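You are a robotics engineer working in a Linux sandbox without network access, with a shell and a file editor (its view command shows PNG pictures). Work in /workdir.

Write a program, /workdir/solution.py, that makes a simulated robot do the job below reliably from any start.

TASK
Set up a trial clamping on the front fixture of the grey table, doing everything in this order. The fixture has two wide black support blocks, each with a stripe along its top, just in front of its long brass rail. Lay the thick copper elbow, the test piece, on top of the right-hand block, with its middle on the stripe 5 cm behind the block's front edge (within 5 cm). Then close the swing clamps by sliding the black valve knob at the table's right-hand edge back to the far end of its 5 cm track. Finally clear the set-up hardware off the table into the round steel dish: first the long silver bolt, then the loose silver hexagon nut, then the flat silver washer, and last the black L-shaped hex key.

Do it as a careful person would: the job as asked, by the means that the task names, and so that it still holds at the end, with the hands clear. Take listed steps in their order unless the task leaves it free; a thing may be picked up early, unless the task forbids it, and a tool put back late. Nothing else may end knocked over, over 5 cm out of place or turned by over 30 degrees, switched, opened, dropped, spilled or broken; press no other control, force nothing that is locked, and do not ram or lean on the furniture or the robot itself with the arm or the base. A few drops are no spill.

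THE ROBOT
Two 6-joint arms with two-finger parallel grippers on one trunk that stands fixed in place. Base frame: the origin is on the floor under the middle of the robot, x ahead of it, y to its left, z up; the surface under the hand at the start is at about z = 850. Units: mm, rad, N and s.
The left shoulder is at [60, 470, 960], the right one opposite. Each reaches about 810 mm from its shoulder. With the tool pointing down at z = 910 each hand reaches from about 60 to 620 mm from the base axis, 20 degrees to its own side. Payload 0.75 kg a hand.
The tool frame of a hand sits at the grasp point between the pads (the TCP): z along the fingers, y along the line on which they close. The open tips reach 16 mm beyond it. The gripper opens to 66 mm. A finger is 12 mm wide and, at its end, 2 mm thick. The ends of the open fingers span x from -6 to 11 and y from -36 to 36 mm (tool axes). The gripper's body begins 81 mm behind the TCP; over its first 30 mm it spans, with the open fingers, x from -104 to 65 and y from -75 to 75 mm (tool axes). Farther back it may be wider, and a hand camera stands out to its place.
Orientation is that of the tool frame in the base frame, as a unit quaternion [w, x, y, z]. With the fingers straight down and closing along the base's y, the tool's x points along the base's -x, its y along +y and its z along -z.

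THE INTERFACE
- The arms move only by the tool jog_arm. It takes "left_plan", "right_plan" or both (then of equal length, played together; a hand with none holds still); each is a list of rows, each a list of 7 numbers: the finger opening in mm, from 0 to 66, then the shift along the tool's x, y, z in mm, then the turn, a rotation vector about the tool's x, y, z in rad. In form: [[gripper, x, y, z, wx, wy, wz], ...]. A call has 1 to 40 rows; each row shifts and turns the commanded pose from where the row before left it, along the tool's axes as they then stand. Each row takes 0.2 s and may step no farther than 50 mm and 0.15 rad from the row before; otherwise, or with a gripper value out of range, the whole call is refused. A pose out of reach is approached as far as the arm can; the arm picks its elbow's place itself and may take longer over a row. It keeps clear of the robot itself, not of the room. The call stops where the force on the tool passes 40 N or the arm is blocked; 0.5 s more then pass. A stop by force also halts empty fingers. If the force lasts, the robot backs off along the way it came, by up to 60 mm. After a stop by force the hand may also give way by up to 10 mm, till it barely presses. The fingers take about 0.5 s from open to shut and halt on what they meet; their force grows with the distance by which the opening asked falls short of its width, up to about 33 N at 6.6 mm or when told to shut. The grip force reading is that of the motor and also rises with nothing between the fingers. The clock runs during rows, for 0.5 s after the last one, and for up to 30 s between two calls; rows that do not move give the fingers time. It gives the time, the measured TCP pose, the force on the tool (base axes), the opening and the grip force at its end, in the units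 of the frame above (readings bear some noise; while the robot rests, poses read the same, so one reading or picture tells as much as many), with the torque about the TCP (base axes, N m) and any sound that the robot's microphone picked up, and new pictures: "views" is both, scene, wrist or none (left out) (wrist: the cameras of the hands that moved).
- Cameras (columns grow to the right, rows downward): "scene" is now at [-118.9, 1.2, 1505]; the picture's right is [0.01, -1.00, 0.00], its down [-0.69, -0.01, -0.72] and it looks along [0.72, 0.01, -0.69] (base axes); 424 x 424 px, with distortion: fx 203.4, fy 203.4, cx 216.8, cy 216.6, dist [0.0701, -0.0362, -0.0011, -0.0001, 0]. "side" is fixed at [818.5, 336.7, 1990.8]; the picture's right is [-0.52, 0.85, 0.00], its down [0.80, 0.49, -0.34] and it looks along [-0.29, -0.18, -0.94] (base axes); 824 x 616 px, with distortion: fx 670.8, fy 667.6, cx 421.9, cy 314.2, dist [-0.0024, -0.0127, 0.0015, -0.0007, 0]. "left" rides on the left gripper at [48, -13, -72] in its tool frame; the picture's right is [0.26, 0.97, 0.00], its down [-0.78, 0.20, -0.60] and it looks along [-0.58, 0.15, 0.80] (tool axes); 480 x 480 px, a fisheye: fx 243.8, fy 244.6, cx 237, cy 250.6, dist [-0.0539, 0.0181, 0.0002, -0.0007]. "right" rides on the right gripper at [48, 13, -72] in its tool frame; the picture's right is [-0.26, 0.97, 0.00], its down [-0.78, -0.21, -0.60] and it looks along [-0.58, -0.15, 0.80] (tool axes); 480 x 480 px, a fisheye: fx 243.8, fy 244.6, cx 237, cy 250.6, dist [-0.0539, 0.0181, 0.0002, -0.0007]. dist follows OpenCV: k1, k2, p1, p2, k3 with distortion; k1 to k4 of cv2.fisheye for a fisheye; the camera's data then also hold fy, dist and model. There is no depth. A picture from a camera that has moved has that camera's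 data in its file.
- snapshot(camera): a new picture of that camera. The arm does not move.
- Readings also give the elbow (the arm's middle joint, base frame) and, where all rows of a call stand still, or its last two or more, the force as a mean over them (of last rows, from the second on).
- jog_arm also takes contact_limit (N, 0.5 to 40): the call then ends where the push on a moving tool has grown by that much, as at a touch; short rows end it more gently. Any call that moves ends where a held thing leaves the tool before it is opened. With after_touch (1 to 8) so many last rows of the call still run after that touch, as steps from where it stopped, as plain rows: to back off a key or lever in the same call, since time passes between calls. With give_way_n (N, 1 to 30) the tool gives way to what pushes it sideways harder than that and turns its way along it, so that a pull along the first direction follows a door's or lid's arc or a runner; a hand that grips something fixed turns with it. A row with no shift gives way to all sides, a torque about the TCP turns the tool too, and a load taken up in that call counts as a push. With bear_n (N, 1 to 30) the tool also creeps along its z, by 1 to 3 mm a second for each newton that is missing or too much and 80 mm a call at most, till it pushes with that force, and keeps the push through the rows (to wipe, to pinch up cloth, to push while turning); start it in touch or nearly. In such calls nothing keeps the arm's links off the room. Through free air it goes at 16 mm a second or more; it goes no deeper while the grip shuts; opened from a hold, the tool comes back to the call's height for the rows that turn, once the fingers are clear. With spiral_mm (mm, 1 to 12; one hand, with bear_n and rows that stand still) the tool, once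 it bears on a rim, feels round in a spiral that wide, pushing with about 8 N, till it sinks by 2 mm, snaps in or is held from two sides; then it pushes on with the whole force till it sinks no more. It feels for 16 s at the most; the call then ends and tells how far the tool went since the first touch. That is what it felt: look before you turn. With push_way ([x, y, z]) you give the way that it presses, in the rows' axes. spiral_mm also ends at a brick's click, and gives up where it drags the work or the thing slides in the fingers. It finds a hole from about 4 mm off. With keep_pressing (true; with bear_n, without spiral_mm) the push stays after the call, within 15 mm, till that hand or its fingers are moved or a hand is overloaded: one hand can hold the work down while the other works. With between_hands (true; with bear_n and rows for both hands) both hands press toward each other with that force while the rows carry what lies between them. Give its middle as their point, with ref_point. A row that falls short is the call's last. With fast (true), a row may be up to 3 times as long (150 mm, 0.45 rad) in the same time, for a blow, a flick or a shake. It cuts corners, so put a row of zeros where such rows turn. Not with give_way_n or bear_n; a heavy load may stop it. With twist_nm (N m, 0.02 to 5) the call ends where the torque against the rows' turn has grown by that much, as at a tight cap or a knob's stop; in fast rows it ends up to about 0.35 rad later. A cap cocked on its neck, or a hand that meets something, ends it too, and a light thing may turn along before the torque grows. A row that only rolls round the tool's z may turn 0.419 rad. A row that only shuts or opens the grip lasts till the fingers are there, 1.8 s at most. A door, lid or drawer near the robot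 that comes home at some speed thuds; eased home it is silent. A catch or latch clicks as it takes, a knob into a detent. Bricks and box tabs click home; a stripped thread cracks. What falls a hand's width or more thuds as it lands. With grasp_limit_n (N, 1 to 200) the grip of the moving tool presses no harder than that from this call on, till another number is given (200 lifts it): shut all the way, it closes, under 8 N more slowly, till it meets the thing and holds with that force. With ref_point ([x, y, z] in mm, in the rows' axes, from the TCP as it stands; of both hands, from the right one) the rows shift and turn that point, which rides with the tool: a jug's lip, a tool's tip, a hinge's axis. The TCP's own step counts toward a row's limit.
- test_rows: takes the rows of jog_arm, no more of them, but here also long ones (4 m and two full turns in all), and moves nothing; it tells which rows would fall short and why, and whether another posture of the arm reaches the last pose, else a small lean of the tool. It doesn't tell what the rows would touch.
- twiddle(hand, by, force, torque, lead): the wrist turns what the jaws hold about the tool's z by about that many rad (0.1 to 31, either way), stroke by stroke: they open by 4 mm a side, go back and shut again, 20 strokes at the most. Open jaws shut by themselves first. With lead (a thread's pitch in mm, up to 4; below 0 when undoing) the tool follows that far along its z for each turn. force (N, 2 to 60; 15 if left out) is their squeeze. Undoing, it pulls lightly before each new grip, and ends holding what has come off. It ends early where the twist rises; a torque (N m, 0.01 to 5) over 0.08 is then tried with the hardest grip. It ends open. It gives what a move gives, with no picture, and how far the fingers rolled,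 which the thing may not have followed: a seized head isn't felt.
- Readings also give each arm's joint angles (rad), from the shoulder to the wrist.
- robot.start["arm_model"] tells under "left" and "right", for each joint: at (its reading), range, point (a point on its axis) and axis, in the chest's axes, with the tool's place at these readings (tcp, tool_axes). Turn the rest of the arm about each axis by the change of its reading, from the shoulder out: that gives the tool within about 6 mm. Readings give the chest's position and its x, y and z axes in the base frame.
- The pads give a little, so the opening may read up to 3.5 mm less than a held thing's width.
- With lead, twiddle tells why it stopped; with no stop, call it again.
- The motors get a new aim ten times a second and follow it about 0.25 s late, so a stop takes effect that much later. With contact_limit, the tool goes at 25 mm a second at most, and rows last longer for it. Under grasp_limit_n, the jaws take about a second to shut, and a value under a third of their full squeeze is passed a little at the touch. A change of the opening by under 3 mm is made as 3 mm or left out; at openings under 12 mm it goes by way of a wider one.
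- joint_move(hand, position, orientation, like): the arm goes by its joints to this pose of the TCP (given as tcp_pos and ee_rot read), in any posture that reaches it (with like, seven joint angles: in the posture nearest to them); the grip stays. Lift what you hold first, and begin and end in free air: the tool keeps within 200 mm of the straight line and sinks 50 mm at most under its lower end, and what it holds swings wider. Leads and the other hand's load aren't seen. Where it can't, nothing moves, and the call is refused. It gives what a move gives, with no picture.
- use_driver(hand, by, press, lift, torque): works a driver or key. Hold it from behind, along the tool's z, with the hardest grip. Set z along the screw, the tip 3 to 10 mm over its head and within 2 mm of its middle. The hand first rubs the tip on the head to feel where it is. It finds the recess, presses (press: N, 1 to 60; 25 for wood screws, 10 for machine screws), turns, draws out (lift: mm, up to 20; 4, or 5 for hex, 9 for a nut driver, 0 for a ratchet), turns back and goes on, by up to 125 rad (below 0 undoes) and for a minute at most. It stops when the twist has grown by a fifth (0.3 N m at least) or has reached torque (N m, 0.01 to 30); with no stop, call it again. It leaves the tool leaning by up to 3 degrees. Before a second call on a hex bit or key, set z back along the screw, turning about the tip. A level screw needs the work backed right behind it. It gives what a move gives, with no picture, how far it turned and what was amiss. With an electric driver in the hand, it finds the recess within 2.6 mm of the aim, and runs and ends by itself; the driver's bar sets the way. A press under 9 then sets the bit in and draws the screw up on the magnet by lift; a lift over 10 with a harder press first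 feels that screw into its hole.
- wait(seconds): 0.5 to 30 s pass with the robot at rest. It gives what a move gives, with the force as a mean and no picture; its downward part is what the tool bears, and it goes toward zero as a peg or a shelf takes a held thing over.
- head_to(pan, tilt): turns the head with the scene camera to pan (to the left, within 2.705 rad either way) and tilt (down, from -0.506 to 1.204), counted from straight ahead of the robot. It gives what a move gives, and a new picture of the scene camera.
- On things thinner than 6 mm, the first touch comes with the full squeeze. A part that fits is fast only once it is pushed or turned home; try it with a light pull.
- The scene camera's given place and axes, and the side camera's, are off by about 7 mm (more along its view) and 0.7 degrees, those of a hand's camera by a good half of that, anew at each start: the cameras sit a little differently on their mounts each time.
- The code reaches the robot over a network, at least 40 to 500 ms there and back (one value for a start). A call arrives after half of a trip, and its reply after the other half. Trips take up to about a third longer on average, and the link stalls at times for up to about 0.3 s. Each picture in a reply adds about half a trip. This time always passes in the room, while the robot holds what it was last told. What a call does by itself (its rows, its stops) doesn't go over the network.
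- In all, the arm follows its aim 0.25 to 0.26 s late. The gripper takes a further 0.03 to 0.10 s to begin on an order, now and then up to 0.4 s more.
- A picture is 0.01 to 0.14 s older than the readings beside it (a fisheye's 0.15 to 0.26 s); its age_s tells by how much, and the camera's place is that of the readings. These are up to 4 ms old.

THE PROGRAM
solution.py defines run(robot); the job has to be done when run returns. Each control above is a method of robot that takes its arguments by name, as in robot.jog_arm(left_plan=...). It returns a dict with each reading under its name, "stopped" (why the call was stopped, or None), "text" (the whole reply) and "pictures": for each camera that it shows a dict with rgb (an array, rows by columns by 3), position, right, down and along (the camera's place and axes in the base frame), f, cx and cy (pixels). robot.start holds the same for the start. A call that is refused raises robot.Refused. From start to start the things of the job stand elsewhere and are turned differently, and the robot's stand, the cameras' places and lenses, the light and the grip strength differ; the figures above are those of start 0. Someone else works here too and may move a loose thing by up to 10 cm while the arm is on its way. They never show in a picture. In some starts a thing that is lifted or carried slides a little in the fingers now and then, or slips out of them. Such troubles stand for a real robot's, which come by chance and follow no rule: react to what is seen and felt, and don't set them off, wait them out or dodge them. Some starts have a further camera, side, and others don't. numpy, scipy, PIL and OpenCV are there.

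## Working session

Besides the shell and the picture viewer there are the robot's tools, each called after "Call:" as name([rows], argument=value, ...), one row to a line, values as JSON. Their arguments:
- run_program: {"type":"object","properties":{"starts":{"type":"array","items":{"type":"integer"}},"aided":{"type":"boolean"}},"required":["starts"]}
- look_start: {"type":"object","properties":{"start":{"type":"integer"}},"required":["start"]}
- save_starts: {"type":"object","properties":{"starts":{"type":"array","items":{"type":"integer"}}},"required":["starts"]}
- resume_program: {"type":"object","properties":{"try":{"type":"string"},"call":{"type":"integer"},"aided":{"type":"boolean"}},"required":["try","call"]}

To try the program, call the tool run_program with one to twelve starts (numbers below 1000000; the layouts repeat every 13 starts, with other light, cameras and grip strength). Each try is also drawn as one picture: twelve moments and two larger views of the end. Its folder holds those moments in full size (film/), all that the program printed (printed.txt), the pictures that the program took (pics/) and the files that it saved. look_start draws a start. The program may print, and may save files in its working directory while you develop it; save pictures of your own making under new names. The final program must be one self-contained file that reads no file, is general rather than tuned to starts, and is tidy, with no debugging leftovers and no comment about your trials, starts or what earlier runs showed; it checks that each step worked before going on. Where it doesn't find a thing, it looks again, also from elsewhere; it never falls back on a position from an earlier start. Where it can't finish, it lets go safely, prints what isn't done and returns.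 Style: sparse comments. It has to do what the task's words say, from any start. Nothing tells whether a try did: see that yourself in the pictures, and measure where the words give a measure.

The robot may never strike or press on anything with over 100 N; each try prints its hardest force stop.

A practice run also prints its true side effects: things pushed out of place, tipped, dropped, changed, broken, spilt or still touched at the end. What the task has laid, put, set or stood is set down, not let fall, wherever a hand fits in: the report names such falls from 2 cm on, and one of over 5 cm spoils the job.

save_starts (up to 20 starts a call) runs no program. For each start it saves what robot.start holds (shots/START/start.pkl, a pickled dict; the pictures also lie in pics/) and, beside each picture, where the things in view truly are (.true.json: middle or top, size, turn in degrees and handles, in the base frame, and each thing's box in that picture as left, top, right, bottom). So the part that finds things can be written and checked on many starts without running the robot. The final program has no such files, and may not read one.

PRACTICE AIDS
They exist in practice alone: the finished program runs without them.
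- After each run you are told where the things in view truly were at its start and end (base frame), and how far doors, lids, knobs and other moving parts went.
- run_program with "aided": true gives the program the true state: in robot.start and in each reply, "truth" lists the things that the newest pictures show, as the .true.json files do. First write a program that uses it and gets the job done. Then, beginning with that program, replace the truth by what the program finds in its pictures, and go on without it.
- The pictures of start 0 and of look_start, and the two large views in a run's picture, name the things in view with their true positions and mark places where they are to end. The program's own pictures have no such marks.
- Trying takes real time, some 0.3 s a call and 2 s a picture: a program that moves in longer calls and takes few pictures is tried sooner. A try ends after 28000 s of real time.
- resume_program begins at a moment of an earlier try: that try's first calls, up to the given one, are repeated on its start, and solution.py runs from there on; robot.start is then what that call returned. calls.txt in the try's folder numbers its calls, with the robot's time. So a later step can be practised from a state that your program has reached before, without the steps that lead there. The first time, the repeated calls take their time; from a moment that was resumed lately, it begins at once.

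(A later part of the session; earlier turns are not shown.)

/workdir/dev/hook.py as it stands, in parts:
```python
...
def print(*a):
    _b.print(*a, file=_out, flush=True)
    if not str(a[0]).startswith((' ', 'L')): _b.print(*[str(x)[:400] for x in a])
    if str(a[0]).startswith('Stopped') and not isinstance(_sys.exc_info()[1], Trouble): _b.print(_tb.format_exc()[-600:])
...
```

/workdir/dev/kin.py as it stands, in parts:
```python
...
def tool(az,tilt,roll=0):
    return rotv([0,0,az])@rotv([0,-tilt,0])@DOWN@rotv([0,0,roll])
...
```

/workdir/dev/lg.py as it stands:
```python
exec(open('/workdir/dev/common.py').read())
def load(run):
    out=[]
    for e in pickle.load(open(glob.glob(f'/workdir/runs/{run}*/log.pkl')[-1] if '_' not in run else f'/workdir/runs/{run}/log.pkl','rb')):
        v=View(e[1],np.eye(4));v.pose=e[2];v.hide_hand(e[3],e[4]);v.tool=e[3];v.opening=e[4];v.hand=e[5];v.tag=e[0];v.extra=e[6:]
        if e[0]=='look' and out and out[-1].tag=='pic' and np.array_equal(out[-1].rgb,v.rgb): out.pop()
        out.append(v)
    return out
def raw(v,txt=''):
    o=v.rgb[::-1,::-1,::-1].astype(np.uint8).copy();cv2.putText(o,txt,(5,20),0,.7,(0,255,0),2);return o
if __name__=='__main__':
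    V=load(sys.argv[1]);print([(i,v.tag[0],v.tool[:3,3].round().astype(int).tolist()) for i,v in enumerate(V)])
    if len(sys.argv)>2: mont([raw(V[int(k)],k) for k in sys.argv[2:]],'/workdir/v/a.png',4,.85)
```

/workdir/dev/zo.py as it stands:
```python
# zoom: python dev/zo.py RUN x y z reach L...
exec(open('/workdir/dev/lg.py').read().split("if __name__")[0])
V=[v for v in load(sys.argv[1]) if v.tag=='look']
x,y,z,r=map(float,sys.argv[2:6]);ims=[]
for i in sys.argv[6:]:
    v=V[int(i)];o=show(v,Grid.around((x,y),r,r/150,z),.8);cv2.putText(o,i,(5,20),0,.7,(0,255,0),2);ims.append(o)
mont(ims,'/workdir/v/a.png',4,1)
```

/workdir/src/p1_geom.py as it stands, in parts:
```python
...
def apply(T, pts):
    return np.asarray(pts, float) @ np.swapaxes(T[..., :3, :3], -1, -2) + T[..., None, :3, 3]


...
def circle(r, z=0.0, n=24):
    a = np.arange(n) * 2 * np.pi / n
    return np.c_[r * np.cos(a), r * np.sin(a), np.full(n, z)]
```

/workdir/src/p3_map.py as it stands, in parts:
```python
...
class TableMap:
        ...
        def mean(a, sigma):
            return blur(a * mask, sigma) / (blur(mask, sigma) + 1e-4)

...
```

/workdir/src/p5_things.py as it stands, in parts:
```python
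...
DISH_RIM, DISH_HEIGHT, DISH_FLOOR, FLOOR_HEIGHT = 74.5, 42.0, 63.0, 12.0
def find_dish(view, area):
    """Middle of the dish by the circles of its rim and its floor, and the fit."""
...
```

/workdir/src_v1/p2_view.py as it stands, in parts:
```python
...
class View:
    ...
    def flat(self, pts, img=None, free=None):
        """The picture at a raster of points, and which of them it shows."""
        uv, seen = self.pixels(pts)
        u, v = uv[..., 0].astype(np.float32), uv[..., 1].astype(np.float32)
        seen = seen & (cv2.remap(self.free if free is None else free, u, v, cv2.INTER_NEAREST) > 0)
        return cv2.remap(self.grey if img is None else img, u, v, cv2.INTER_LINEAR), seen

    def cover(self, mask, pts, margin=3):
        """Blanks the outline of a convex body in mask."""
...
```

View /workdir/v/b.png

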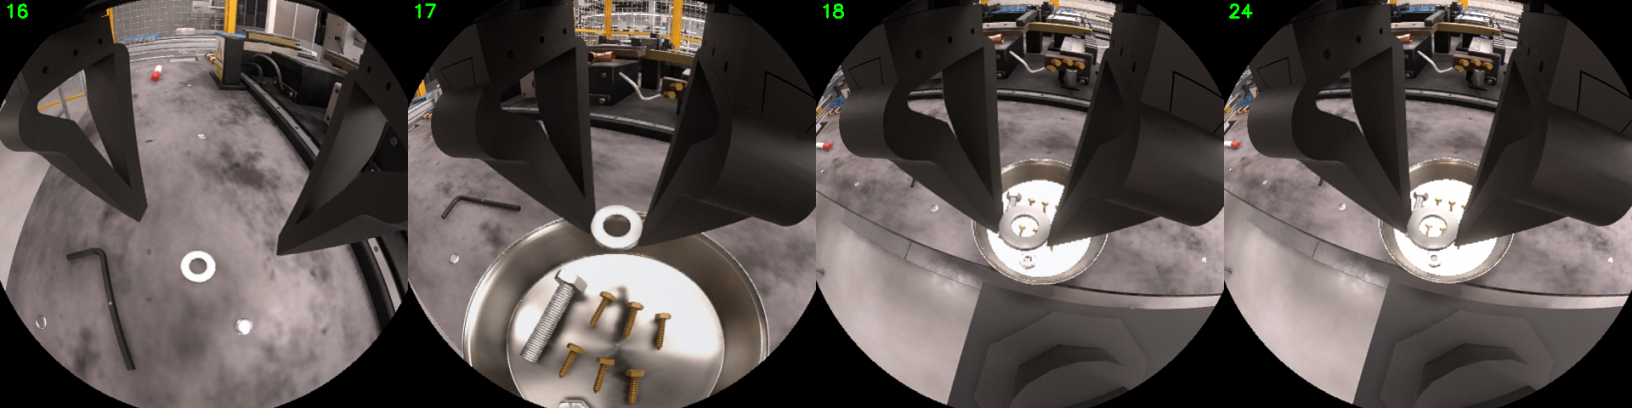

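```bash
cd /workdir && cat src/p5_things.py src/p2_view.py; cat dev/hook.py
```

```text
# ---------------------------------------------------------------- the loose things

def rod(a, b, r):
    """Hull points of a level cylinder."""
    a, b = np.array(a, float), np.array(b, float)
    ring = circle(r, n=12)[:, :2] @ [np.cross(Z, b - a) / np.linalg.norm(b - a), Z]
    return np.r_[a + ring, b + ring]


def sprinkle(pts):
    """Points some 8 mm apart around the foot of a convex part."""
    hull = cv2.convexHull(pts[:, :2].astype(np.float32))[:, 0]
    ring = np.r_[hull, hull[:1]]
    run = np.r_[0, np.cumsum(np.linalg.norm(np.diff(ring, axis=0), axis=1))]
    s = np.linspace(0, run[-1], int(run[-1] / 8) + 1, endpoint=False)
    return np.c_[np.interp(s, run, ring[:, 0]), np.interp(s, run, ring[:, 1]), np.zeros(len(s))]


def brightness(view):
    return view.grey


def tints(view):
    """How far red exceeds blue and green in each pixel, beyond the picture's cast."""
    r, g, b = np.moveaxis(np.log(blur(view.rgb, 0.7) + 12), -1, 0)
    return r - b - np.median(r - b), r - g - np.median(r - g)


def coppery(view):
    warm, red = tints(view)
    tint = np.minimum(np.minimum(warm, 2.6 * red), 5 * (warm - red) + 0.1)
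    glare = np.clip((blur(view.rgb[..., 0], 0.7) - 235) / 15, 0, 1) * np.clip(5 * warm - 0.1, 0, 0.35)
    patchy = 2 * np.clip(tint, glare, 0.35)
    return cv2.morphologyEx(patchy, cv2.MORPH_CLOSE, cv2.getStructuringElement(cv2.MORPH_ELLIPSE, (9, 9)))


def reddish(view):
    warm, red = tints(view)
    return np.clip(np.minimum(red - 0.35, 2 * (1.25 * red - warm)), 0, 0.3) * 2


class Kind:
    """How a thing looks (convex parts with their shade, painted in order) and how it is gripped.

    A grip is x, y, heading of the hand, its greatest lean and a cost, in the thing's own frame.
    """

    def __init__(self, name, parts, level, period, res, enough, grips=(), width=0, channel=brightness, flips=(1,),
                 solid=None):
        self.name, self.parts, self.level, self.period = name, parts, level, period
        self.res, self.enough, self.channel, self.flips = res, enough, channel, flips
        self.grips, self.width = np.array(grips, float), width
        self.solid = solid or [p for p, shade in parts if shade]
        body = np.concatenate(self.solid)
        self.radius, self.height = np.hypot(*body.T[:2]).max(), body[:, 2].max()
        self.foot = np.concatenate([sprinkle(p) for p in self.solid])


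BEND = rod((7, -7, 12.5), (7.5, -6.5, 12.5), 11)
ELBOW = Kind("copper elbow",
             [(rod((11.5, 8, 12.5), (11.5, 24, 12.5), 12.5), 1), (rod((-8, -11.5, 12.5), (-24, -11.5, 12.5), 12.5), 1),
              (np.r_[rod((11.5, 8, 12.5), (11.5, 2, 12.5), 11), BEND], 1),
              (np.r_[rod((-8, -11.5, 12.5), (-2, -11.5, 12.5), 11), BEND], 1)],
             level=12.5, period=2 * np.pi, res=2.0, enough=0.48, width=25, channel=coppery,
             grips=[(11.5, 17, -np.pi / 2, 0.8, 0), (-17, -11.5, 0, 0.8, 0),
                    (11.5, 17, np.pi / 2, 0.5, 0), (-17, -11.5, np.pi, 0.5, 0)])
BOLT = Kind("bolt", [(rod((-22, 0, 8.5), (29, 0, 8.5), 3.7), 1), (corners((-29, -22), (-5.5, 5.5), (16.5,)), 1)],
            level=8.5, period=2 * np.pi, res=1.5, enough=0.6, width=10,
            grips=[(x, 0, a, lean, ((x + 3) / 14) ** 2) for x in (-3, 6, 15) for a, lean in ((0, 0.4), (np.pi, 0.6))],
            solid=[rod((-22, 0, 8.5), (29, 0, 8.5), 5), corners((-29, -22), (-10, 10), (17,))])
NUT = Kind("nut", [(circle(9.3, 8, 6), 1), (circle(4.2, 8), 0)],
           level=8, period=np.pi / 3, res=1.0, enough=0.7, width=17,
           grips=[(0, 0, i * np.pi / 15, 0.5, (0, 1.5, 3, 3, 1.5)[i % 5]) for i in range(30)])
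WASHER = Kind("washer", [(circle(12, 2.5), 1), (circle(6.3, 2.5), 0)],
              level=2.5, period=0, res=1.0, enough=0.6, width=24,
              grips=[(0, 0, a, 0.3, 0) for a in np.arange(16) * np.pi / 8])
KEY = Kind("hex key", [(rod((-48, -15, 2.7), (40, -15, 2.7), 2.9), -1), (rod((39, -15, 2.7), (45, -9, 2.7), 2.9), -1),
                       (rod((45, -10, 2.7), (45, 18, 2.7), 2.9), -1)],
           level=2.7, period=2 * np.pi, res=1.75, enough=0.6, width=6, flips=(1, -1),
           grips=[(x, -15, a, 0.5, ((x - 10) / 14) ** 2) for x in (10, -4, 24, -18) for a in (0, np.pi)])
PEN = Kind("marker pen", [(rod((-67, 0, 9), (-20, 0, 9), 9), 1), (rod((59, 0, 9), (67, 0, 9), 8), 1)],
           level=9, period=2 * np.pi, res=2.5, enough=0.4, channel=reddish, solid=[rod((-69, 0, 9), (69, 0, 9), 11)])
WANTED = (ELBOW, WASHER, NUT, BOLT, KEY)


class Sighting:
    def __init__(self, kind, xy, yaw, flip, score=0.0, blur_mm=9.0, floor=0.0):
        self.kind, self.xy, self.yaw, self.flip = kind, np.array(xy, float), yaw, flip
        self.score, self.blur_mm, self.floor = score, blur_mm, floor
        self.pose = frame(np.r_[self.xy, floor], rz(yaw))
        self.foot = kind.foot * [1, flip, 1]

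    def near(self, other):
        far, turn = gap(self.pose, other.pose)
        return far < 8 and turn < 0.35 and self.flip == other.flip

    def parts(self, pose=None):
        """Its convex parts, filled down to where it lies."""
        parts = [p * [1, self.flip, 1] for p in self.kind.solid]
        return [apply(self.pose if pose is None else pose, np.r_[p, p * [1, 1, 0]]) for p in parts]


def slopes(view, kind, grid, free):
    """Top view's gradient with its length levelled off, so that faint edges count too."""
    size = view.footprint(grid.pts).min()
    img, seen = view.flat(grid.pts, blur(kind.channel(view), max(0.4 * grid.res / size, 0.3)), free)
    g = np.dstack(np.gradient(blur(img, 0.6 * kind.res / grid.res), grid.res))
    seen = cv2.erode(seen.astype(np.uint8), np.ones((3, 3))) * (grid.pts[..., :2].min(-1) > -kind.level)
    return (g * (seen / np.sqrt((g * g).sum(-1) + 0.05 ** 2))[..., None]).astype(np.float32)


def outline(kind, yaw, flip, res, slant):
    """Gradient of the thing's painted top view, as seen from a direction with this slant."""
    n = int((kind.radius + 0.6 * kind.height * np.linalg.norm(slant)) / res) + 3
    img = np.zeros((4 * (2 * n + 1),) * 2, np.float32)
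    for pts, shade in kind.parts:
        pts = (pts * [1, flip, 1]) @ rz(yaw).T
        xy = ((pts[:, :2] + (pts[:, 2:] - kind.level) * slant) / res + n) * 4 + 1.5
        cv2.fillConvexPoly(img, cv2.convexHull(np.round(xy[:, ::-1] * 8).astype(np.int32)), shade, shift=3)
    g = np.dstack(np.gradient(cv2.resize(img, (2 * n + 1,) * 2, interpolation=cv2.INTER_AREA)))
    return (g / np.linalg.norm(g, axis=-1).sum()).astype(np.float32)


def match(view, kind, grid, free, turns):
    """Best score at each cell of the grid, and the turn (yaw, flip) that gives it."""
    field, ray = slopes(view, kind, grid, free), grid.pts.mean((0, 1)) - view.eye
    best, which = np.full(field.shape[:2], -1, np.float32), np.zeros(field.shape[:2], int)
    for i, (yaw, flip) in enumerate(turns):
        kernel = outline(kind, yaw, flip, grid.res, -ray[:2] / ray[2])
        score = sum(cv2.filter2D(field[..., k], -1, kernel[..., k], borderType=cv2.BORDER_CONSTANT) for k in (0, 1))
        which[score > best] = i
        best = np.maximum(best, score)
    return best, which


def refine(view, seen, free):
    """The best fit close to an earlier sighting."""
    kind = seen.kind
    grid = Grid.around(seen.xy, kind.radius + kind.height + 12, min(kind.res / 2, 0.8), kind.level + seen.floor)
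    n = {ELBOW: 12, NUT: 3, WASHER: 0}.get(kind, 6)
    yaws = seen.yaw + np.arange(-n, n + 1) / kind.radius * (1.5 if kind is ELBOW else 0.8)
    turns = [(yaw, seen.flip) for yaw in (np.r_[yaws, yaws + np.pi] if kind is BOLT else yaws)]
    score, which = match(view, kind, grid, free, turns)
    score[np.linalg.norm(grid.pts[..., :2] - seen.xy, axis=-1) > 10] = -1
    at = np.unravel_index(score.argmax(), score.shape)
    return Sighting(kind, grid.pts[at][:2], *turns[which[at]], float(score[at]),
                    float(view.footprint(grid.pts[at])), seen.floor)


EDGE_LINE = 6.0  # the table's bright edge looks like a rod


def spot(view, kind, area, free, floor=0.0):
    """The likeliest place of a thing within an area (x0, x1, y0, y1), if there is any."""
    grid = Grid(*area, kind.res, kind.level + floor)
    n = max(int(kind.period * kind.radius / 4), 1)
    turns = [(kind.period * i / n, flip) for i in range(n) for flip in kind.flips]
    score, which = match(view, kind, grid, free, turns)
    score[grid.pts[..., :2].min(-1) < EDGE_LINE] = -1
    found = []
    while len(found) < 3 and score.max() > 0.6 * kind.enough:
        at = np.unravel_index(score.argmax(), score.shape)
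        xy = grid.pts[at][:2]
        found.append(refine(view, Sighting(kind, xy, *turns[which[at]], floor=floor), free))
        score[np.linalg.norm(grid.pts[..., :2] - xy, axis=-1) < 0.6 * kind.radius + 6] = -1
    return max((s for s in found if s.xy.min() > EDGE_LINE), key=lambda s: s.score, default=None)


DISH_RIM, DISH_HEIGHT, DISH_FLOOR, FLOOR_HEIGHT = 74.5, 42.0, 63.0, 12.0


def find_dish(view, area):
    """Middle of the dish by the circles of its rim and its floor, and the fit."""
    rings = np.r_[circle(DISH_RIM, DISH_HEIGHT, 36), circle(DISH_FLOOR, FLOOR_HEIGHT, 36)]
    out = np.r_[circle(1, 0, 36), circle(1, 0, 36)]
    along = np.cross(Z, out)
    for res in (4.0, 1.0):
        places = Grid(*area, res).pts.reshape(-1, 1, 3)
        width = max(0.7 * res, 1.5, 0.6 * view.footprint(places[len(places) // 2, 0]))
        img = blur(view.grey, float(np.clip(0.4 * width / view.footprint(places).min(), 0.4, 3)))

        def step(way):
            (a, seen_a), (b, seen_b) = (view.flat(places + rings + s * width * way, img) for s in (-1, 1))
            return np.tanh(abs(a - b) / 0.15) * (seen_a & seen_b)

        fit = (step(out) - step(along)).mean(1)
        x, y = places[fit.argmax(), 0, :2]
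        area = (x - 6, x + 6, y - 6, y + 6)
    return np.array([x, y], float), float(fit.max())


def brass_on_floor(view, dish, grid):
    """Which cells of a grid on the dish's floor show brass, and which the view shows at all."""
    pts = grid.pts + np.r_[dish, 0].astype(np.float32)
    r, g, b = np.moveaxis(np.log(view.rgb + 12), -1, 0)
    yellow, seen = view.flat(pts, blur((r + g) / 2 - b, 0.6))
    at_rim = pts + (view.eye - pts) * (DISH_HEIGHT - grid.z) / (view.eye[2] - grid.z)
    seen &= np.linalg.norm(at_rim[..., :2] - dish, axis=-1) < DISH_RIM - 2
    seen &= np.linalg.norm(grid.pts[..., :2], axis=-1) < DISH_FLOOR - 3
    if not seen.any():
        return seen, seen
    yellow = yellow - cv2.medianBlur(np.clip(100 + 200 * yellow, 0, 255).astype(np.uint8), 21) / 200 + 0.5
    return yellow > max(0.07, 0.3 * yellow[seen].max()), seen


# ---------------------------------------------------------------- pictures

# One finger in the tool frame, y counted outwards from its gripping face.
FINGER = np.array([[7.6, 0, 16], [-2.5, 0, 16], [7.6, 1.5, 16], [-2.5, 1.5, 16], [18, 6, -38], [19, 22, -38],
                   [-29, 8, -54], [-29, 28, -54], [27, 6, -50], [27, 26, -50], [27, 7, -58], [27, 27, -58],
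                   [20, 9, -70], [20, 32, -70], [-29, 9, -70], [-29, 32, -70]], float)


def on_finger(pts, side, opening):
    return np.asarray(pts, float) * [1, side, 1] + [0, side * opening / 2, 0]


def blur(img, sigma):
    return cv2.GaussianBlur(img, (0, 0), sigma)


class Grid:
    """A level raster; rows run along x and columns along y."""

    def __init__(self, x0, x1, y0, y1, res, z=0.0):
        self.origin, self.res, self.z = np.array([x0, y0], float), res, z
        x, y = np.meshgrid(np.arange(x0, x1, res), np.arange(y0, y1, res), indexing="ij")
        self.pts = np.dstack([x, y, np.full(x.shape, z)]).astype(np.float32)

    @classmethod
    def around(cls, xy, reach, res, z=0.0):
        return cls(xy[0] - reach, xy[0] + reach, xy[1] - reach, xy[1] + reach, res, z)


class View:
    """A picture together with the pose of its camera."""

    def __init__(self, pic, base):
        self.pic = pic
        u, _, v = np.linalg.svd(np.array([pic["right"], pic["down"], pic["along"]], float).T)
        self.pose = base @ frame(pic["position"], u @ v)
        self.rgb = np.asarray(pic["rgb"], np.float32)
        self.grey = np.log(self.rgb.mean(2) + 12)
        self.free = np.ones(self.grey.shape, np.uint8)
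        self.sure = self.shows_dish = False

    @property
    def eye(self):
        return self.pose[:3, 3]

    def pixels(self, pts, pose=None):
        pose = self.pose if pose is None else pose
        x, y, z = np.moveaxis((pts - pose[:3, 3]) @ pose[:3, :3], -1, 0)
        pic, k = self.pic, self.pic["dist"]
        if pic["model"] == "fisheye":
            r = np.hypot(x, y) + 1e-6
            a = np.arctan2(r, z)
            s = a * a
            scale = a * (1 + s * (k[0] + s * (k[1] + s * (k[2] + s * k[3])))) / r
            x, y, seen = x * scale, y * scale, a < 1.08
        else:
            z = np.maximum(z, np.hypot(x, y) / 1.6)
            x, y = x / z, y / z
            s = x * x + y * y
            scale, seen = 1 + s * (k[0] + s * (k[1] + s * k[4])), s < 2.0
            x, y = (x * scale + 2 * k[2] * x * y + k[3] * (s + 2 * x * x),
                    y * scale + 2 * k[3] * x * y + k[2] * (s + 2 * y * y))
        return np.stack([pic["f"] * x + pic["cx"], pic["fy"] * y + pic["cy"]], -1), seen

    def sample(self, img, pts, pose=None):
        uv = self.pixels(pts, pose)[0].astype(np.float32)
        return cv2.remap(img, uv[..., 0], uv[..., 1], cv2.INTER_LINEAR, borderMode=cv2.BORDER_REPLICATE)

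    def flat(self, pts, img=None, free=None):
        """The picture at a raster of points, and which of them it shows."""
        uv, seen = self.pixels(pts)
        u, v = uv[..., 0].astype(np.float32), uv[..., 1].astype(np.float32)
        seen = seen & (cv2.remap(self.free if free is None else free, u, v, cv2.INTER_NEAREST) > 0)
        return cv2.remap(self.grey if img is None else img, u, v, cv2.INTER_LINEAR), seen

    def cover(self, mask, pts, margin=3):
        """Blanks the outline of a convex body in mask."""
        s = np.linspace(0, 1, 7)[:, None, None, None]
        uv, seen = self.pixels((s * pts + (1 - s) * pts[:, None]).reshape(-1, 3))
        if seen.any():
            hull = cv2.convexHull(np.clip(uv, -500, 1500).astype(np.int32))
            cv2.fillConvexPoly(mask, hull, 0)
            cv2.polylines(mask, [hull], True, 0, 2 * margin)

    def hide_hand(self, tool, opening):
        for side in (-1, 1):
            for part in (FINGER[:8], FINGER[4:]):
                self.cover(self.free, apply(tool, on_finger(part, side, opening)), 4)
        self.free[int(0.88 * len(self.free)):] = 0

    def footprint(self, pts):
        """How many mm of a level surface one pixel covers at these points."""
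        d = np.linalg.norm(pts - self.eye, axis=-1)
        return d / self.pic["f"] * np.sqrt(d / np.maximum(self.eye[2] - pts[..., 2], 1))


# ---- dev hook
import pickle as _pk, time as _tm, traceback as _tb, sys as _sys
np.set_printoptions(precision=1, suppress=True, linewidth=200)
_LOG = []
def _wrap(cls, name, after):
    f = getattr(cls, name)
    def g(self, *a, **k):
        r = f(self, *a, **k)
        after(self, r, *a, **k)
        return r
    setattr(cls, name, g)
def _al(self, r, view, m, spread): self.last = r[0]; self.tries = getattr(self, 'tries', 0) + 1
_wrap(TableMap, 'align', _al)
_look = Job.look
def _lk(self, arm, floor=0.0):
    g = arm.camera(); p0 = arm.pose; old = dict(self.things); d0 = self.dish; self.map.tries = 0
    v = _look(self, arm, floor)
    ch = {k.name[0]: (t.xy.round(1).tolist(), int(np.degrees(t.yaw)), int(100 * t.score)) for k, t in self.things.items() if old.get(k) is not t}
    lost = [k.name for k in old if k not in self.things]
    print('L%d t%.0f %s at %s f%d m%.2f/%d dp %s da %.1f' % (len([e for e in _LOG if e[0] == 'look']), arm.reply['t'], arm.name[0], arm.pose[:3, 3].round(), floor, self.map.last, self.map.tries,
          (arm.pose - p0)[:3, 3], np.degrees(gap(p0, arm.pose)[1])), '' if v.sure else 'UNSURE', ch or '', ('LOST', lost) if lost else '', ('dish', self.dish) if self.dish is not d0 else '')
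    _LOG.append(('look', v.pic, v.pose, arm.pose, arm.opening, arm.name, arm.q, arm.mount_shift, arm.load and arm.load.foot, self.dish, floor))
    return v
Job.look = _lk
_ST = []
def _jog(self, r, rows, picture=False):
    _ST.append((self.pose[:3, 3], self.reply[self.name + '_ft_force']))
    if self.reply['stopped']: print('  stop', self.name, self.pose[:3, 3], self.reply['stopped'][:75], self.reply[self.name + '_ft_force'])
    if picture and self.name in (self.reply.get('pictures') or {}): _LOG.append(('pic', self.reply['pictures'][self.name], self.camera(), self.pose, self.opening, self.name))
_wrap(Arm, 'jog', _jog)
_wrap(Arm, 'set_fingers', lambda s, r, o: o or print('  shut %.1f at' % s.opening, s.pose[:3, 3]))
_feel = Arm.feel
def _fl(s, pose, way, *a):
    del _ST[:]; r0 = (s.pose - pose)[:3, 3] @ way
    r = _feel(s, pose, way, *a)
    print('  feel', r and round(r, 1), (s.pose - pose)[:3, 3], 'at', pose[:3, 3], 'lean %.0f' % np.degrees(np.arccos(-pose[2, 2])), '|', ' '.join('%.1f' % x for x in [r0] + [(p - pose[:3, 3]) @ way for p, f in _ST]), '| F', ' '.join('%.0f' % -(np.array(f) @ way) for p, f in _ST))
    return r
Arm.feel = _fl
_wrap(Job, 'plan', lambda s, r, th, g: print(' plan', th.kind.name, '%.1f' % r[0], r[1] and (r[1].name, float(r[3]), r[1].joints(th.pose @ np.linalg.inv(r[2].held)).round(2).tolist())))
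_wrap(Job, 'placing', lambda s, r, arm, g: print(' placing', r[1][:3, 3], 'yaw %.0f' % np.degrees(np.arctan2(r[1][1, 0], r[1][0, 0]))))
_fb = find_block
def find_block(v):
    r = _fb(v); print('  block', r[0], '%.2f' % r[1]); return r
_fk = find_knob
def find_knob(v):
    r = _fk(v); print('  knob %.1f %.2f' % r); return r
_run = run
import builtins as _b
_out = open('dev.txt', 'w')
def print(*a):
    _b.print(*a, file=_out, flush=True)
    if not str(a[0]).startswith((' ', 'L')): _b.print(*[str(x)[:400] for x in a])
    if str(a[0]).startswith('Stopped') and not isinstance(_sys.exc_info()[1], Trouble): _b.print(_tb.format_exc()[-600:])
def run(robot):
    t = _tm.process_time()
    try:
        _run(robot)
    except Exception:
        print(_tb.format_exc()[-390:]); print(' ', _tb.format_exc())
    print(' cpu %.0f' % (_tm.process_time() - t))
    _pk.dump(_LOG, open('log.pkl', 'wb'))
```

```bash
cd /workdir && cat > dev/dishgate.py <<'E'
exec(open('/workdir/dev/lg.py').read().split("if __name__")[0])
rng=np.random.default_rng(0);R=[]
for d in sorted(glob.glob('/workdir/runs/01[35]_*')):
    try: V=[v for v in load(d.split('/')[-1]) if v.tag=='look']
    except Exception: continue
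    for i,v in enumerate(V):
        q,ms,foot,dish,floor=v.extra
        if dish is None or floor>0 or v.tool[2,3]>95 or np.linalg.norm(v.tool[:2,3]-dish)>70: continue
        if foot is not None:
            v.cover(v.free,apply(v.tool,foot),14)
        rings=np.r_[circle(DISH_RIM,DISH_HEIGHT,36),circle(DISH_FLOOR,FLOOR_HEIGHT,36)]
        def sh(xy): 
            s=v.flat((rings+np.r_[xy,0])[None])[1][0];return s[:36].mean(),s.mean()
        ar=lambda xy:(xy[0]-14,xy[0]+14,xy[1]-14,xy[1]+14)
        xy,fit=find_dish(v,ar(dish));neg=[]
        for k in range(4):
            a=rng.uniform(0,6.28);o=dish+rng.uniform(25,100)*np.array([np.cos(a),np.sin(a)])
            x2,f2=find_dish(v,ar(o));neg.append((f2,sh(x2)[1]))
        neg=np.array(neg);ok=neg[:,1]>.25
        R.append((*sh(dish),fit,fit/sh(xy)[1],np.linalg.norm(xy-dish),neg[:,0].max(),(neg[ok,0]/neg[ok,1]).max() if ok.any() else 0))
R=np.array(R);R=R[R[:,0].argsort()]
np.set_printoptions(precision=2,suppress=True,linewidth=200)
print(len(R));print(R[:40]);print(np.percentile(R,[0,1,5,50,95,99,100],axis=0))
E
python dev/dishgate.py; python dev/zo.py 015_start35 134 324 15 80 27 24
```

```text
183
[[0.36 0.46 0.32 0.73 3.61 0.14 0.28]
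 [0.36 0.44 0.28 0.66 1.   0.12 0.23]
 [0.36 0.5  0.34 0.68 0.   0.14 0.27]
 [0.39 0.54 0.37 0.66 2.   0.12 0.22]
 [0.39 0.51 0.33 0.65 0.   0.09 0.12]
 [0.39 0.49 0.33 0.64 1.41 0.09 0.21]
 [0.39 0.47 0.34 0.71 0.   0.09 0.19]
 [0.39 0.5  0.35 0.71 3.16 0.12 0.24]
 [0.39 0.51 0.29 0.56 0.   0.05 0.17]
 [0.39 0.47 0.35 0.74 2.24 0.09 0.14]
 [0.39 0.49 0.32 0.66 1.   0.08 0.14]
 [0.39 0.49 0.33 0.7  2.24 0.11 0.23]
 [0.42 0.53 0.36 0.68 0.   0.3  0.55]
 [0.42 0.54 0.39 0.73 1.   0.24 0.42]
 [0.42 0.58 0.41 0.71 0.   0.15 0.28]
 [0.42 0.53 0.29 0.54 0.   0.11 0.18]
 [0.42 0.51 0.34 0.68 2.   0.1  0.2 ]
 [0.42 0.61 0.42 0.69 0.   0.1  0.2 ]
 [0.42 0.53 0.28 0.54 3.61 0.08 0.18]
 [0.42 0.54 0.39 0.71 0.   0.05 0.15]
 [0.42 0.5  0.36 0.73 0.   0.1  0.18]
 [0.44 0.6  0.39 0.68 3.16 0.09 0.19]
 [0.44 0.54 0.38 0.7  1.   0.08 0.15]
 [0.44 0.56 0.35 0.63 0.   0.1  0.2 ]
 [0.44 0.56 0.39 0.72 1.41 0.14 0.22]
 [0.44 0.57 0.39 0.68 0.   0.11 0.16]
 [0.44 0.57 0.3  0.52 0.   0.19 0.3 ]
 [0.47 0.62 0.39 0.63 0.   0.37 0.56]
 [0.47 0.57 0.41 0.72 0.   0.08 0.11]
 [0.47 0.6  0.25 0.42 0.   0.1  0.23]
 [0.47 0.58 0.41 0.7  0.   0.4  0.68]
 [0.47 0.61 0.42 0.68 0.   0.08 0.14]
 [0.47 0.49 0.34 0.7  0.   0.15 0.28]
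 [0.47 0.43 0.25 0.58 0.   0.13 0.31]
 [0.47 0.38 0.26 0.7  0.   0.1  0.24]
 [0.5  0.64 0.3  0.47 0.   0.07 0.18]
 [0.5  0.53 0.33 0.62 0.   0.19 0.33]
 [0.5  0.53 0.36 0.68 0.   0.2  0.34]
 [0.5  0.67 0.46 0.69 0.   0.15 0.24]
 [0.5  0.6  0.41 0.69 0.   0.1  0.14]]
[[0.36 0.38 0.22 0.4  0.   0.04 0.08]
 [0.36 0.43 0.25 0.44 0.   0.05 0.09]
 [0.39 0.47 0.28 0.52 0.   0.07 0.1 ]
 [0.58 0.64 0.4  0.64 0.   0.12 0.2 ]
 [0.75 0.79 0.52 0.72 2.24 0.22 0.37]
 [0.78 0.85 0.56 0.74 3.61 0.33 0.57]
 [0.83 0.92 0.59 0.75 4.12 0.4  0.68]]
```

View /workdir/v/a.png

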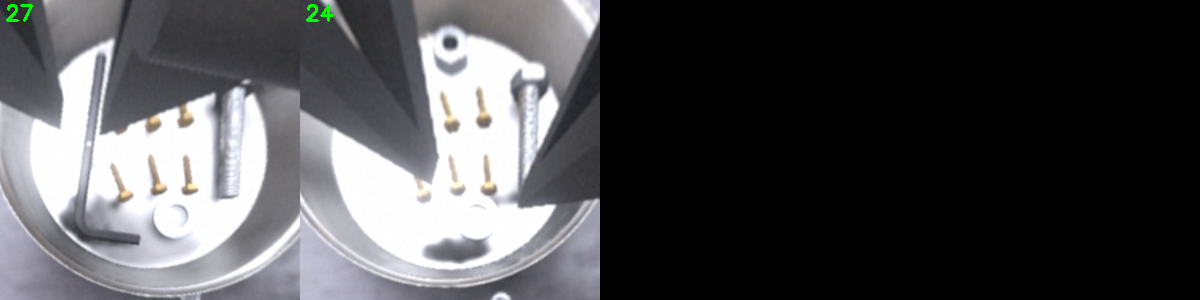

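Call:
save_starts(starts=[34])

```text
shots/34: start.pkl, pics/000_scene.true.json, pics/000_right.true.json, pics/000_left.true.json, pics/000_side.true.json
```

```bash
cd /workdir && python - <<'E'
import pickle,glob,numpy as np
for f in sorted(glob.glob('shots/*/start.pkl'),key=lambda f:int(f.split('/')[1])):
    s=pickle.load(open(f,'rb'))
    print(f.split('/')[1],[ (np.round(s[h+'_tcp_pos']).tolist(),np.round(s[h+'_joint angles'],2).tolist()) for h in ('right',)], np.round(s['left_tcp_pos']).tolist())
E
ls runs/015_start34; cat runs/015_start34/dev.txt | head
```

```text
0 [([281.0, -72.0, 1094.0], [1.06, 0.39, 0.0, 0.92, 0.0, 1.85, 1.06])] [262.0, 125.0, 1096.0]
1 [([263.0, -124.0, 1095.0], [1.04, 0.16, 0.0, 1.24, 0.0, 1.74, 1.04])] [316.0, 160.0, 1095.0]
2 [([271.0, -105.0, 1095.0], [1.05, 0.24, 0.0, 1.14, 0.0, 1.78, 1.04])] [313.0, 167.0, 1095.0]
3 [([396.0, -470.0, 1091.0], [-0.0, -0.07, 0.0, 1.55, 0.0, 1.67, -0.0])] [361.0, 425.0, 1096.0]
4 [([274.0, -95.0, 1095.0], [1.05, 0.28, 0.0, 1.08, 0.0, 1.79, 1.05])] [313.0, 166.0, 1095.0]
5 [([265.0, -117.0, 1136.0], [1.04, 0.23, 0.0, 1.01, -0.0, 1.91, 1.04])] [266.0, 116.0, 1130.0]
6 [([286.0, -49.0, 1095.0], [1.08, 0.51, 0.0, 0.72, 0.0, 1.93, 1.08])] [277.0, 222.0, 1159.0]
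7 [([282.0, -67.0, 1095.0], [1.07, 0.41, 0.0, 0.88, 0.0, 1.86, 1.06])] [309.0, 174.0, 1096.0]
8 [([271.0, -103.0, 1094.0], [1.05, 0.25, 0.0, 1.13, 0.0, 1.78, 1.05])] [262.0, 124.0, 1094.0]
9 [([300.0, -470.0, 1158.0], [-0.0, -0.34, 0.0, 1.58, 0.0, 1.9, 0.0])] [331.0, 413.0, 1097.0]
10 [([317.0, -465.0, 1128.0], [0.02, -0.31, 0.0, 1.66, -0.0, 1.79, 0.02])] [397.0, 469.0, 1123.0]
11 [([275.0, -93.0, 1094.0], [1.05, 0.3, 0.0, 1.06, 0.0, 1.8, 1.05])] [313.0, 167.0, 1095.0]
12 [([273.0, -98.0, 1095.0], [1.05, 0.27, 0.0, 1.1, 0.0, 1.79, 1.05])] [273.0, 98.0, 1095.0]
13 [([280.0, -75.0, 1094.0], [1.06, 0.37, 0.0, 0.94, 0.0, 1.84, 1.06])] [270.0, 106.0, 1095.0]
14 [([269.0, -110.0, 1095.0], [1.04, 0.22, 0.0, 1.17, 0.0, 1.77, 1.04])] [271.0, 104.0, 1095.0]
15 [([268.0, -112.0, 1135.0], [1.04, 0.26, 0.0, 0.98, 0.0, 1.92, 1.04])] [271.0, 105.0, 1095.0]
16 [([396.0, -471.0, 1091.0], [-0.0, -0.07, 0.0, 1.55, 0.0, 1.67, -0.0])] [371.0, 421.0, 1096.0]
17 [([277.0, -85.0, 1095.0], [1.06, 0.33, 0.0, 1.01, 0.0, 1.82, 1.05])] [314.0, 165.0, 1095.0]
18 [([262.0, -125.0, 1095.0], [1.04, 0.16, 0.0, 1.25, 0.0, 1.74, 1.04])] [274.0, 97.0, 1095.0]
19 [([286.0, -45.0, 1095.0], [1.08, 0.54, 0.0, 0.67, 0.0, 1.95, 1.08])] [308.0, 284.0, 1118.0]
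34 [([284.0, -62.0, 1094.0], [1.07, 0.44, 0.0, 0.84, 0.0, 1.88, 1.07])] [294.0, 197.0, 1136.0]
calls.txt
dev.txt
film
film.png
log.pkl
pics
printed.txt
solution.py
Stopped: it found no way there; nothing moved. Not done: lay the copper elbow on the block; close the swing clamps; put the bolt into the dish; put the nut into the dish; put the washer into the dish; put the hex key into the dish.
 cpu 0
```

```bash
cd /workdir && cut -c1-190 runs/015_start38/dev.txt | head -75; grep -B6 -A8 "met something" runs/015_start40/dev.txt | cut -c1-200
```

```text
L0 t14 r at [ 70. 100. 167.] f0 m0.82/1 dp [ 1.4 10.1  2.1] da 2.3  {'b': ([165.8, 127.6], 272, 79)}  ('dish', array([125., 295.]))
L1 t18 r at [ 66. 279. 164.] f0 m0.90/1 dp [ 0.1 -0.2 -3.4] da 0.8  {'n': ([120.2, 157.6], 15, 91), 'h': ([66.0, 418.4], 192, 92)}  ('dish', array([126., 295.]))
L2 t31 l at [ 66. 478. 167.] f0 m0.67/1 dp [-3.   7.   3.7] da 4.4  {'h': ([65.2, 419.2], 193, 87), 'c': ([82.3, 656.0], 308, 63)}  
L3 t35 l at [ 71. 659. 161.] f0 m0.85/1 dp [ 2.2 -1.1 -0.6] da 0.4  {'c': ([84.1, 655.4], 315, 85), 'm': ([124.8, 852.8], 268, 47)}  
L4 t39 l at [ 71. 846. 164.] f0 m0.87/1 dp [ 0.5 -2.5 -0.5] da 0.3  {'m': ([126.4, 851.3], 269, 58)}  
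L5 t45 l at [210. 351. 106.] f0 m0.72/1 dp [-0.5  1.2 -1.8] da 0.6    ('dish', array([126., 292.]))
L6 t48 l at [164. 411. 117.] f0 m0.79/1 dp [1.5 1.  1. ] da 0.3  {'h': ([66.0, 419.2], 193, 93)}  
L7 t53 l at [ 13. 368. 110.] f0 m0.82/1 dp [-0.  -2.   1.1] da 0.4  {'h': ([65.1, 419.1], 193, 60)}  
L8 t57 l at [ -1. 241. 110.] f0 m0.89/1 dp [-1.6 -0.3 -0.2] da 0.1  {'h': ([65.2, 418.8], 192, 93)}  
L9 t74 r at [169. 158. 112.] f0 m0.80/1 dp [ 1.1 -2.6  1.2] da 0.3  {'b': ([165.4, 127.9], 272, 90), 'n': ([120.4, 157.3], 20, 80)}  
L10 t79 r at [163.  26. 134.] f0 m0.89/1 dp [-0.9  0.   0.5] da 0.1    
L11 t82 r at [165. 198. 141.] f0 m0.84/1 dp [-0.7  0.6 -0.3] da 0.1  {'b': ([165.0, 127.5], 272, 89), 'n': ([120.1, 158.0], 20, 94)}  ('dish', array([127., 296.]))
L12 t85 r at [138. 337. 120.] f0 m0.89/1 dp [-0.2  0.2 -0.7] da 0.1    ('dish', array([128., 297.]))
L13 t97 l at [176. 545. 145.] f0 m0.87/1 dp [2.  0.4 0.1] da 0.3  {'c': ([83.6, 656.5], 313, 84)}  
L14 t100 l at [165. 704. 133.] f0 m0.79/1 dp [ 0.2 -0.4 -1. ] da 0.3  {'c': ([82.2, 655.2], 310, 87)}  
L15 t103 l at [176. 886. 145.] f0 m0.79/1 dp [-0.7 -0.8 -0.4] da 0.2  {'m': ([127.0, 851.1], 270, 63)}  
L16 t106 l at [ 174. 1055.  143.] f0 m0.81/1 dp [-0.8 -0.1 -1.2] da 0.3    
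L17 t114 r at [ 40.  83. 144.] f0 m0.91/1 dp [ 0.1 -0.1  0.2] da 0.2  {'n': ([120.3, 157.7], 15, 93)}  
L18 t117 r at [ 33. 255. 144.] f0 m0.93/1 dp [ 0.1  0.8 -0. ] da 0.3    
L19 t132 l at [ 28. 437. 135.] f0 m0.87/1 dp [-0.1 -0.9  1.9] da 0.4  {'h': ([65.2, 418.7], 193, 87)}  
L20 t134 l at [ 25. 605. 133.] f0 m0.85/1 dp [ 0.3  0.4 -0.6] da 0.2  {'c': ([84.1, 655.4], 315, 70)}  
L21 t138 l at [ 34. 764. 145.] f0 m0.83/1 dp [-0.6  0.3 -1. ] da 0.3  {'c': ([84.4, 655.7], 313, 56)}  
L22 t141 l at [ 36. 934. 146.] f0 m0.86/1 dp [-1.   0.5 -0.6] da 0.4    
L23 t144 l at [  25. 1117.  136.] f0 m0.68/1 dp [-0.4  0.   0.2] da 0.0    
 plan copper elbow 0.7 ('left', 41.0, [-0.09, 0.49, 1.72, -0.45, 1.45, 2.54])
L24 t153 l at [106. 659.  70.] f0 m0.77/1 dp [1.1 0.5 0.7] da 0.3  {'c': ([79.8, 655.1], 310, 56)}  
  feel -2.5 [2.1 0.2 2.5] at [100.6 657.9  17.1] lean 40 | -32.9 -26.9 -19.9 -12.4 -7.6 -4.3 -2.5 -2.4 -2.3 -2.5 | F 6 6 5 4 4 4 13 19 8
  shut 23.6 at [102.2 658.1  19.5]
 placing [447.  548.5  90. ] yaw 60
  block [5.  9.  2.5] 0.58
L25 t179 l at [431. 558. 133.] f90 m0.77/0 dp [-4.8 -9.4 -3.3] da 0.9    
  feel 0.1 [ 2.5  0.9 -0.1] at [436.  567.8 107.8] lean 46 | -21.2 -12.3 -3.9 -0.1 0.5 0.7 0.1 | F 2 5 5 5 12 9
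  block [ 1.  -0.5 -5. ] 0.62
L26 t192 l at [356. 573. 197.] f90 m0.77/0 dp [-0.5  0.3  5. ] da 0.4  {'c': ([455.5, 552.5], 61, 77)}  
L27 t204 r at [200.  62. 118.] f0 m0.85/1 dp [-0.  -0.4  1.3] da 0.2  {'b': ([165.3, 128.5], 272, 90), 'n': ([120.5, 157.4], 20, 87)}  
  knob -0.5 1.00
  feel -2.2 [-2.2  0.8 -0.2] at [329.5  56.5  50.3] lean 32 | -20.4 -12.0 -6.1 -2.6 -2.3 -2.3 -2.2 | F 22 21 25 29 27 27
L28 t224 r at [201.  65. 118.] f0 m0.88/1 dp [ 0.6 -0.2 -0.2] da 0.1  {'b': ([164.9, 128.1], 272, 90), 'n': ([120.2, 157.6], 20, 87)}  
  knob 51.0 1.00
 plan hex key 3.0 ('left', 22.0, [-0.98, 0.41, 1.69, 0.27, 0.96, 1.86])
 plan bolt 1.1 ('right', 26.0, [0.59, 0.59, 1.36, 0.09, 1.19, -1.04])
L29 t232 r at [165. 132.  71.] f0 m0.92/1 dp [-0.2 -0.6 -0.5] da 0.1  {'b': ([165.2, 128.4], 272, 93)}  
  feel -0.5 [ 0.4 -0.1  0.5] at [165.  133.1  16.7] lean 6 | -26.0 -18.2 -11.3 -5.5 -1.9 -0.6 -0.5 -0.5 | F 6 6 6 4 9 16 9
  shut 8.6 at [165.8 133.   17.4]
 placing [ 89. 297.  12.] yaw -90
L30 t248 r at [ 90. 302.  73.] f0 m0.84/1 dp [-0.7  0.2 -0.6] da 0.2    ('dish', array([126., 295.]))
 placing [ 87. 295.  12.] yaw -90
  feel -2.2 [ 0.2 -0.1  2.2] at [ 87.  299.7  28.7] lean 6 | -24.9 -19.4 -12.3 -5.4 -3.5 -2.1 -2.2 -2.2 | F 6 6 5 4 14 15 13
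L31 t262 r at [ 86. 300.  74.] f0 m0.91/1 dp [-0.1  0.1  0.3] da 0.1    ('dish', array([126., 295.]))
 plan nut 0.6 ('right', 33.0, [0.72, 0.57, 1.39, 0.0, 1.22, -0.64])
L32 t266 r at [121. 159.  70.] f0 m0.88/1 dp [ 0.3 -0.7  0.4] da 0.2  {'n': ([119.9, 157.8], 29, 92)}  
  feel -0.9 [0.7 0.1 0.9] at [119.9 160.3  16. ] lean 0 | -19.1 -11.7 -6.3 -3.7 -0.7 -0.8 -0.9 -0.9 | F 6 6 6 10 17 17 14
  shut 15.6 at [119.  161.1  16.7]
 placing [126. 250.  12.] yaw 30
L33 t282 r at [124. 254.  68.] f0 m0.83/1 dp [-0.   0.4 -0.4] da 0.2    ('dish', array([128., 294.]))
 placing [128. 249.  12.] yaw 30
  feel -2.2 [1.3 1.1 2.2] at [128.  251.5  28. ] lean 0 | -29.7 -24.4 -18.3 -12.1 -4.0 -2.2 -2.1 -2.2 | F 6 6 1 6 5 16 2
L34 t296 r at [128. 252.  72.] f0 m0.87/1 dp [-0.   0.1  0.5] da 0.1    ('dish', array([128., 294.]))
L35 t304 r at [ 67.  90. 164.] f0 m0.92/1 dp [-1.   0.5 -0. ] da 0.1    
L36 t307 r at [ 68. 280. 168.] f0 m0.94/1 dp [-0.1  0.4 -0.7] da 0.2  {'h': ([65.2, 417.9], 192, 92)}  
L37 t318 l at [ 74. 474. 160.] f0 m0.86/1 dp [ 4.1  0.6 -0.2] da 1.0  {'h': ([65.1, 418.7], 193, 89)}  
L38 t321 l at [ 68. 661. 164.] f0 m0.90/1 dp [-0.2  0.1  0.1] da 0.1    
L39 t324 l at [ 69. 849. 162.] f0 m0.94/1 dp [-1.1 -0.8 -0.6] da 0.4    
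L40 t330 l at [215. 350. 104.] f0 m0.78/1 dp [ 0.4  0.5 -2.2] da 0.3    
L41 t333 l at [166. 413. 118.] f0 m0.87/1 dp [1.  0.4 0.9] da 0.2  {'h': ([65.9, 419.4], 193, 93)}  
L42 t338 l at [ 15. 369. 110.] f0 m0.87/1 dp [-0.5 -1.7  1. ] da 0.4  {'h': ([65.1, 418.6], 193, 60)}  
L43 t341 l at [  1. 244. 112.] f0 m0.87/1 dp [-1.2 -1.2  0.3] da 0.3  {'h': ([65.1, 418.5], 192, 93)}  
L44 t358 r at [173. 162. 113.] f0 m0.89/1 dp [ 1.1 -1.   0.9] da 0.2    
L45 t363 r at [167.  27. 135.] f0 m0.92/1 dp [-0.4  0.5  0.5] da 0.1    
L46 t366 r at [164. 195. 140.] f0 m0.89/1 dp [-0.2 -0.3 -0.9] da 0.1    
L47 t369 r at [136. 337. 119.] f0 m0.91/1 dp [-0.1  0.2 -0.2] da 0.0    ('dish', array([128., 296.]))
L48 t380 l at [178. 546. 146.] f0 m0.90/1 dp [1.  1.3 0.2] da 0.3    
L49 t383 l at [164. 704. 134.] f0 m0.90/1 dp [-0.2 -0.1 -1.2] da 0.3    
L50 t386 l at [177. 886. 145.] f0 m0.86/1 dp [-0.5 -1.3 -0.2] da 0.2  {'m': ([126.7, 851.6], 269, 64)}  
L51 t389 l at [ 173. 1054.  143.] f0 m0.89/1 dp [-1.1  0.5 -0.8] da 0.2    
 placing [189. 177.  12.] yaw 15
  feel -1.7 [-0.4 -0.4  1.7] at [187.3 175.8  30.7] lean 6 | -24.6 -18.9 -9.8 -4.5 -2.3 -1.7 -1.7 | F 5 3 4 9 13 8
L14 t197 r at [186. 176.  76.] f0 m0.91/1 dp [-0.2 -0.   0.2] da 0.1    ('dish', array([180., 213.]))
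 plan nut 1.8 ('right', 33.0, [0.55, 0.86, 0.89, 0.24, 1.34, -1.35])
L15 t204 r at [226. 126.  69.] f0 m0.81/1 dp [ 0.7 -1.7 -0.3] da 0.4  {'n': ([224.5, 128.4], -14, 92)}  
  feel -15.4 [ 3.1  1.2 15.4] at [224.9 126.9  17.5] lean 17 | -21.2 -15.4 -12.7 -15.4 | F 2 2 -8
The nut: the fingers met something on their way down. Trying again.
L16 t219 r at [180. 132. 131.] f0 m0.89/1 dp [-0.7  1.8  0.9] da 0.2  {'n': ([224.7, 128.2], 44, 93)}  
 plan nut 1.7 ('right', 33.0, [0.58, 0.87, 0.85, 0.14, 1.37, 1.85])
L17 t225 r at [227. 123.  69.] f0 m0.75/1 dp [ 0.8 -0.3 -1.1] da 0.2  {'n': ([224.4, 128.4], 44, 95)}  ('dish', array([179., 212.]))
  feel -1.2 [0.1 0.9 1.2] at [225.7 123.5  16.2] lean 11 | -15.9 -13.6 -10.4 -3.7 -1.1 -1.1 -1.1 -1.2 | F 1 -1 6 10 10 14 -0
  shut 15.4 at [226.6 124.8  17.2]
 placing [137. 200.  12.] yaw 120
L18 t247 r at [138. 200.  68.] f0 m0.91/1 dp [-0.6  0.4  0.7] da 0.2    ('dish', array([180., 212.]))
 placing [141. 200.  12.] yaw 120
```

```bash
cd /workdir && cut -c1-190 runs/015_start38/dev.txt | sed -n 76,100p; python dev/zo.py 015_start38 219 499 2 45 2 3 6 13 19 37 48 41
```

```text
L52 t398 r at [ 35.  84. 145.] f0 m0.92/1 dp [-0.2  0.2 -0.2] da 0.2    
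L53 t400 r at [ 36. 254. 144.] f0 m0.94/1 dp [0.2 0.4 0.2] da 0.2    
L54 t414 l at [ 25. 434. 138.] f0 m0.90/1 dp [-0.6 -1.4  1.3] da 0.4  {'h': ([65.0, 418.5], 193, 87)}  
L55 t417 l at [ 24. 606. 135.] f0 m0.87/1 dp [-0.2  1.   0.1] da 0.1  {'w': ([220.5, 499.9], 0, 70)}  
 plan washer 3.8 ('left', 40.0, [-0.57, 0.66, 1.24, 0.07, 1.13, -0.13])
L56 t421 l at [222. 500.  68.] f0 m0.92/1 dp [ 0.1 -0.3 -1.8] da 0.2   ('LOST', ['washer']) 
L57 t424 l at [175. 499. 128.] f0 m0.88/1 dp [0.5 0.4 0.7] da 0.2    
L58 t430 l at [199. 462. 126.] f0 m0.84/1 dp [ 0.7 -0.5  0.3] da 0.3  {'h': ([65.0, 418.5], 192, 94)}  
L59 t441 l at [206. 545. 125.] f0 m0.82/1 dp [-1.3  1.3  0.1] da 0.5    
L60 t456 r at [ 68.  91. 165.] f0 m0.93/1 dp [-0.7 -0.1  0.1] da 0.2    
L61 t459 r at [ 68. 279. 169.] f0 m0.95/1 dp [-0.3  0.2 -0.3] da 0.2  {'h': ([65.0, 417.7], 192, 92)}  
L62 t470 l at [ 73. 472. 162.] f0 m0.86/1 dp [ 0.  -0.7  0.7] da 0.5  {'h': ([65.0, 418.4], 193, 88)}  
L63 t473 l at [ 68. 661. 162.] f0 m0.91/1 dp [ 0.1  0.5 -0.1] da 0.1    
L64 t476 l at [ 68. 850. 163.] f0 m0.92/1 dp [-0.7  0.1 -0.1] da 0.3    
L65 t482 l at [228. 363.  97.] f0 m0.84/1 dp [-2.2 -0.3 -3.2] da 0.7    
L66 t484 l at [166. 414. 119.] f0 m0.89/1 dp [ 1.5 -0.3  1.2] da 0.4  {'h': ([65.7, 419.2], 193, 93)}  
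L67 t489 l at [ 13. 373. 109.] f0 m0.92/1 dp [-0.9 -1.6  1.2] da 0.5  {'h': ([64.9, 418.4], 193, 56)}  
L68 t493 l at [  3. 245. 113.] f0 m0.91/1 dp [-1.3 -1.   0.3] da 0.3  {'h': ([65.1, 418.4], 192, 93)}  
L69 t510 r at [173. 163. 111.] f0 m0.89/1 dp [ 1.4 -0.8  0.4] da 0.2    
L70 t515 r at [163.  26. 135.] f0 m0.93/1 dp [-0.5  0.4  0.8] da 0.1    
L71 t518 r at [165. 198. 142.] f0 m0.89/1 dp [ 0.  -0.  -0.6] da 0.1    
L72 t521 r at [137. 337. 119.] f0 m0.91/1 dp [-0.5  0.3 -0.9] da 0.1  {'w': ([220.0, 498.9], 0, 60)}  ('dish', array([127., 295.]))
L73 t533 l at [220. 500.  71.] f0 m0.93/1 dp [-0.1  1.6 -2.3] da 0.3  {'w': ([220.5, 500.4], 0, 65)}  
  feel -1.5 [ 0.  -0.9  1.5] at [221.4 500.   16.7] lean 6 | -11.0 -5.7 -3.9 -1.5 -1.3 -1.3 -1.5 | F 6 5 9 13 18 5
  shut 23.0 at [220.  496.5  18.3]
```

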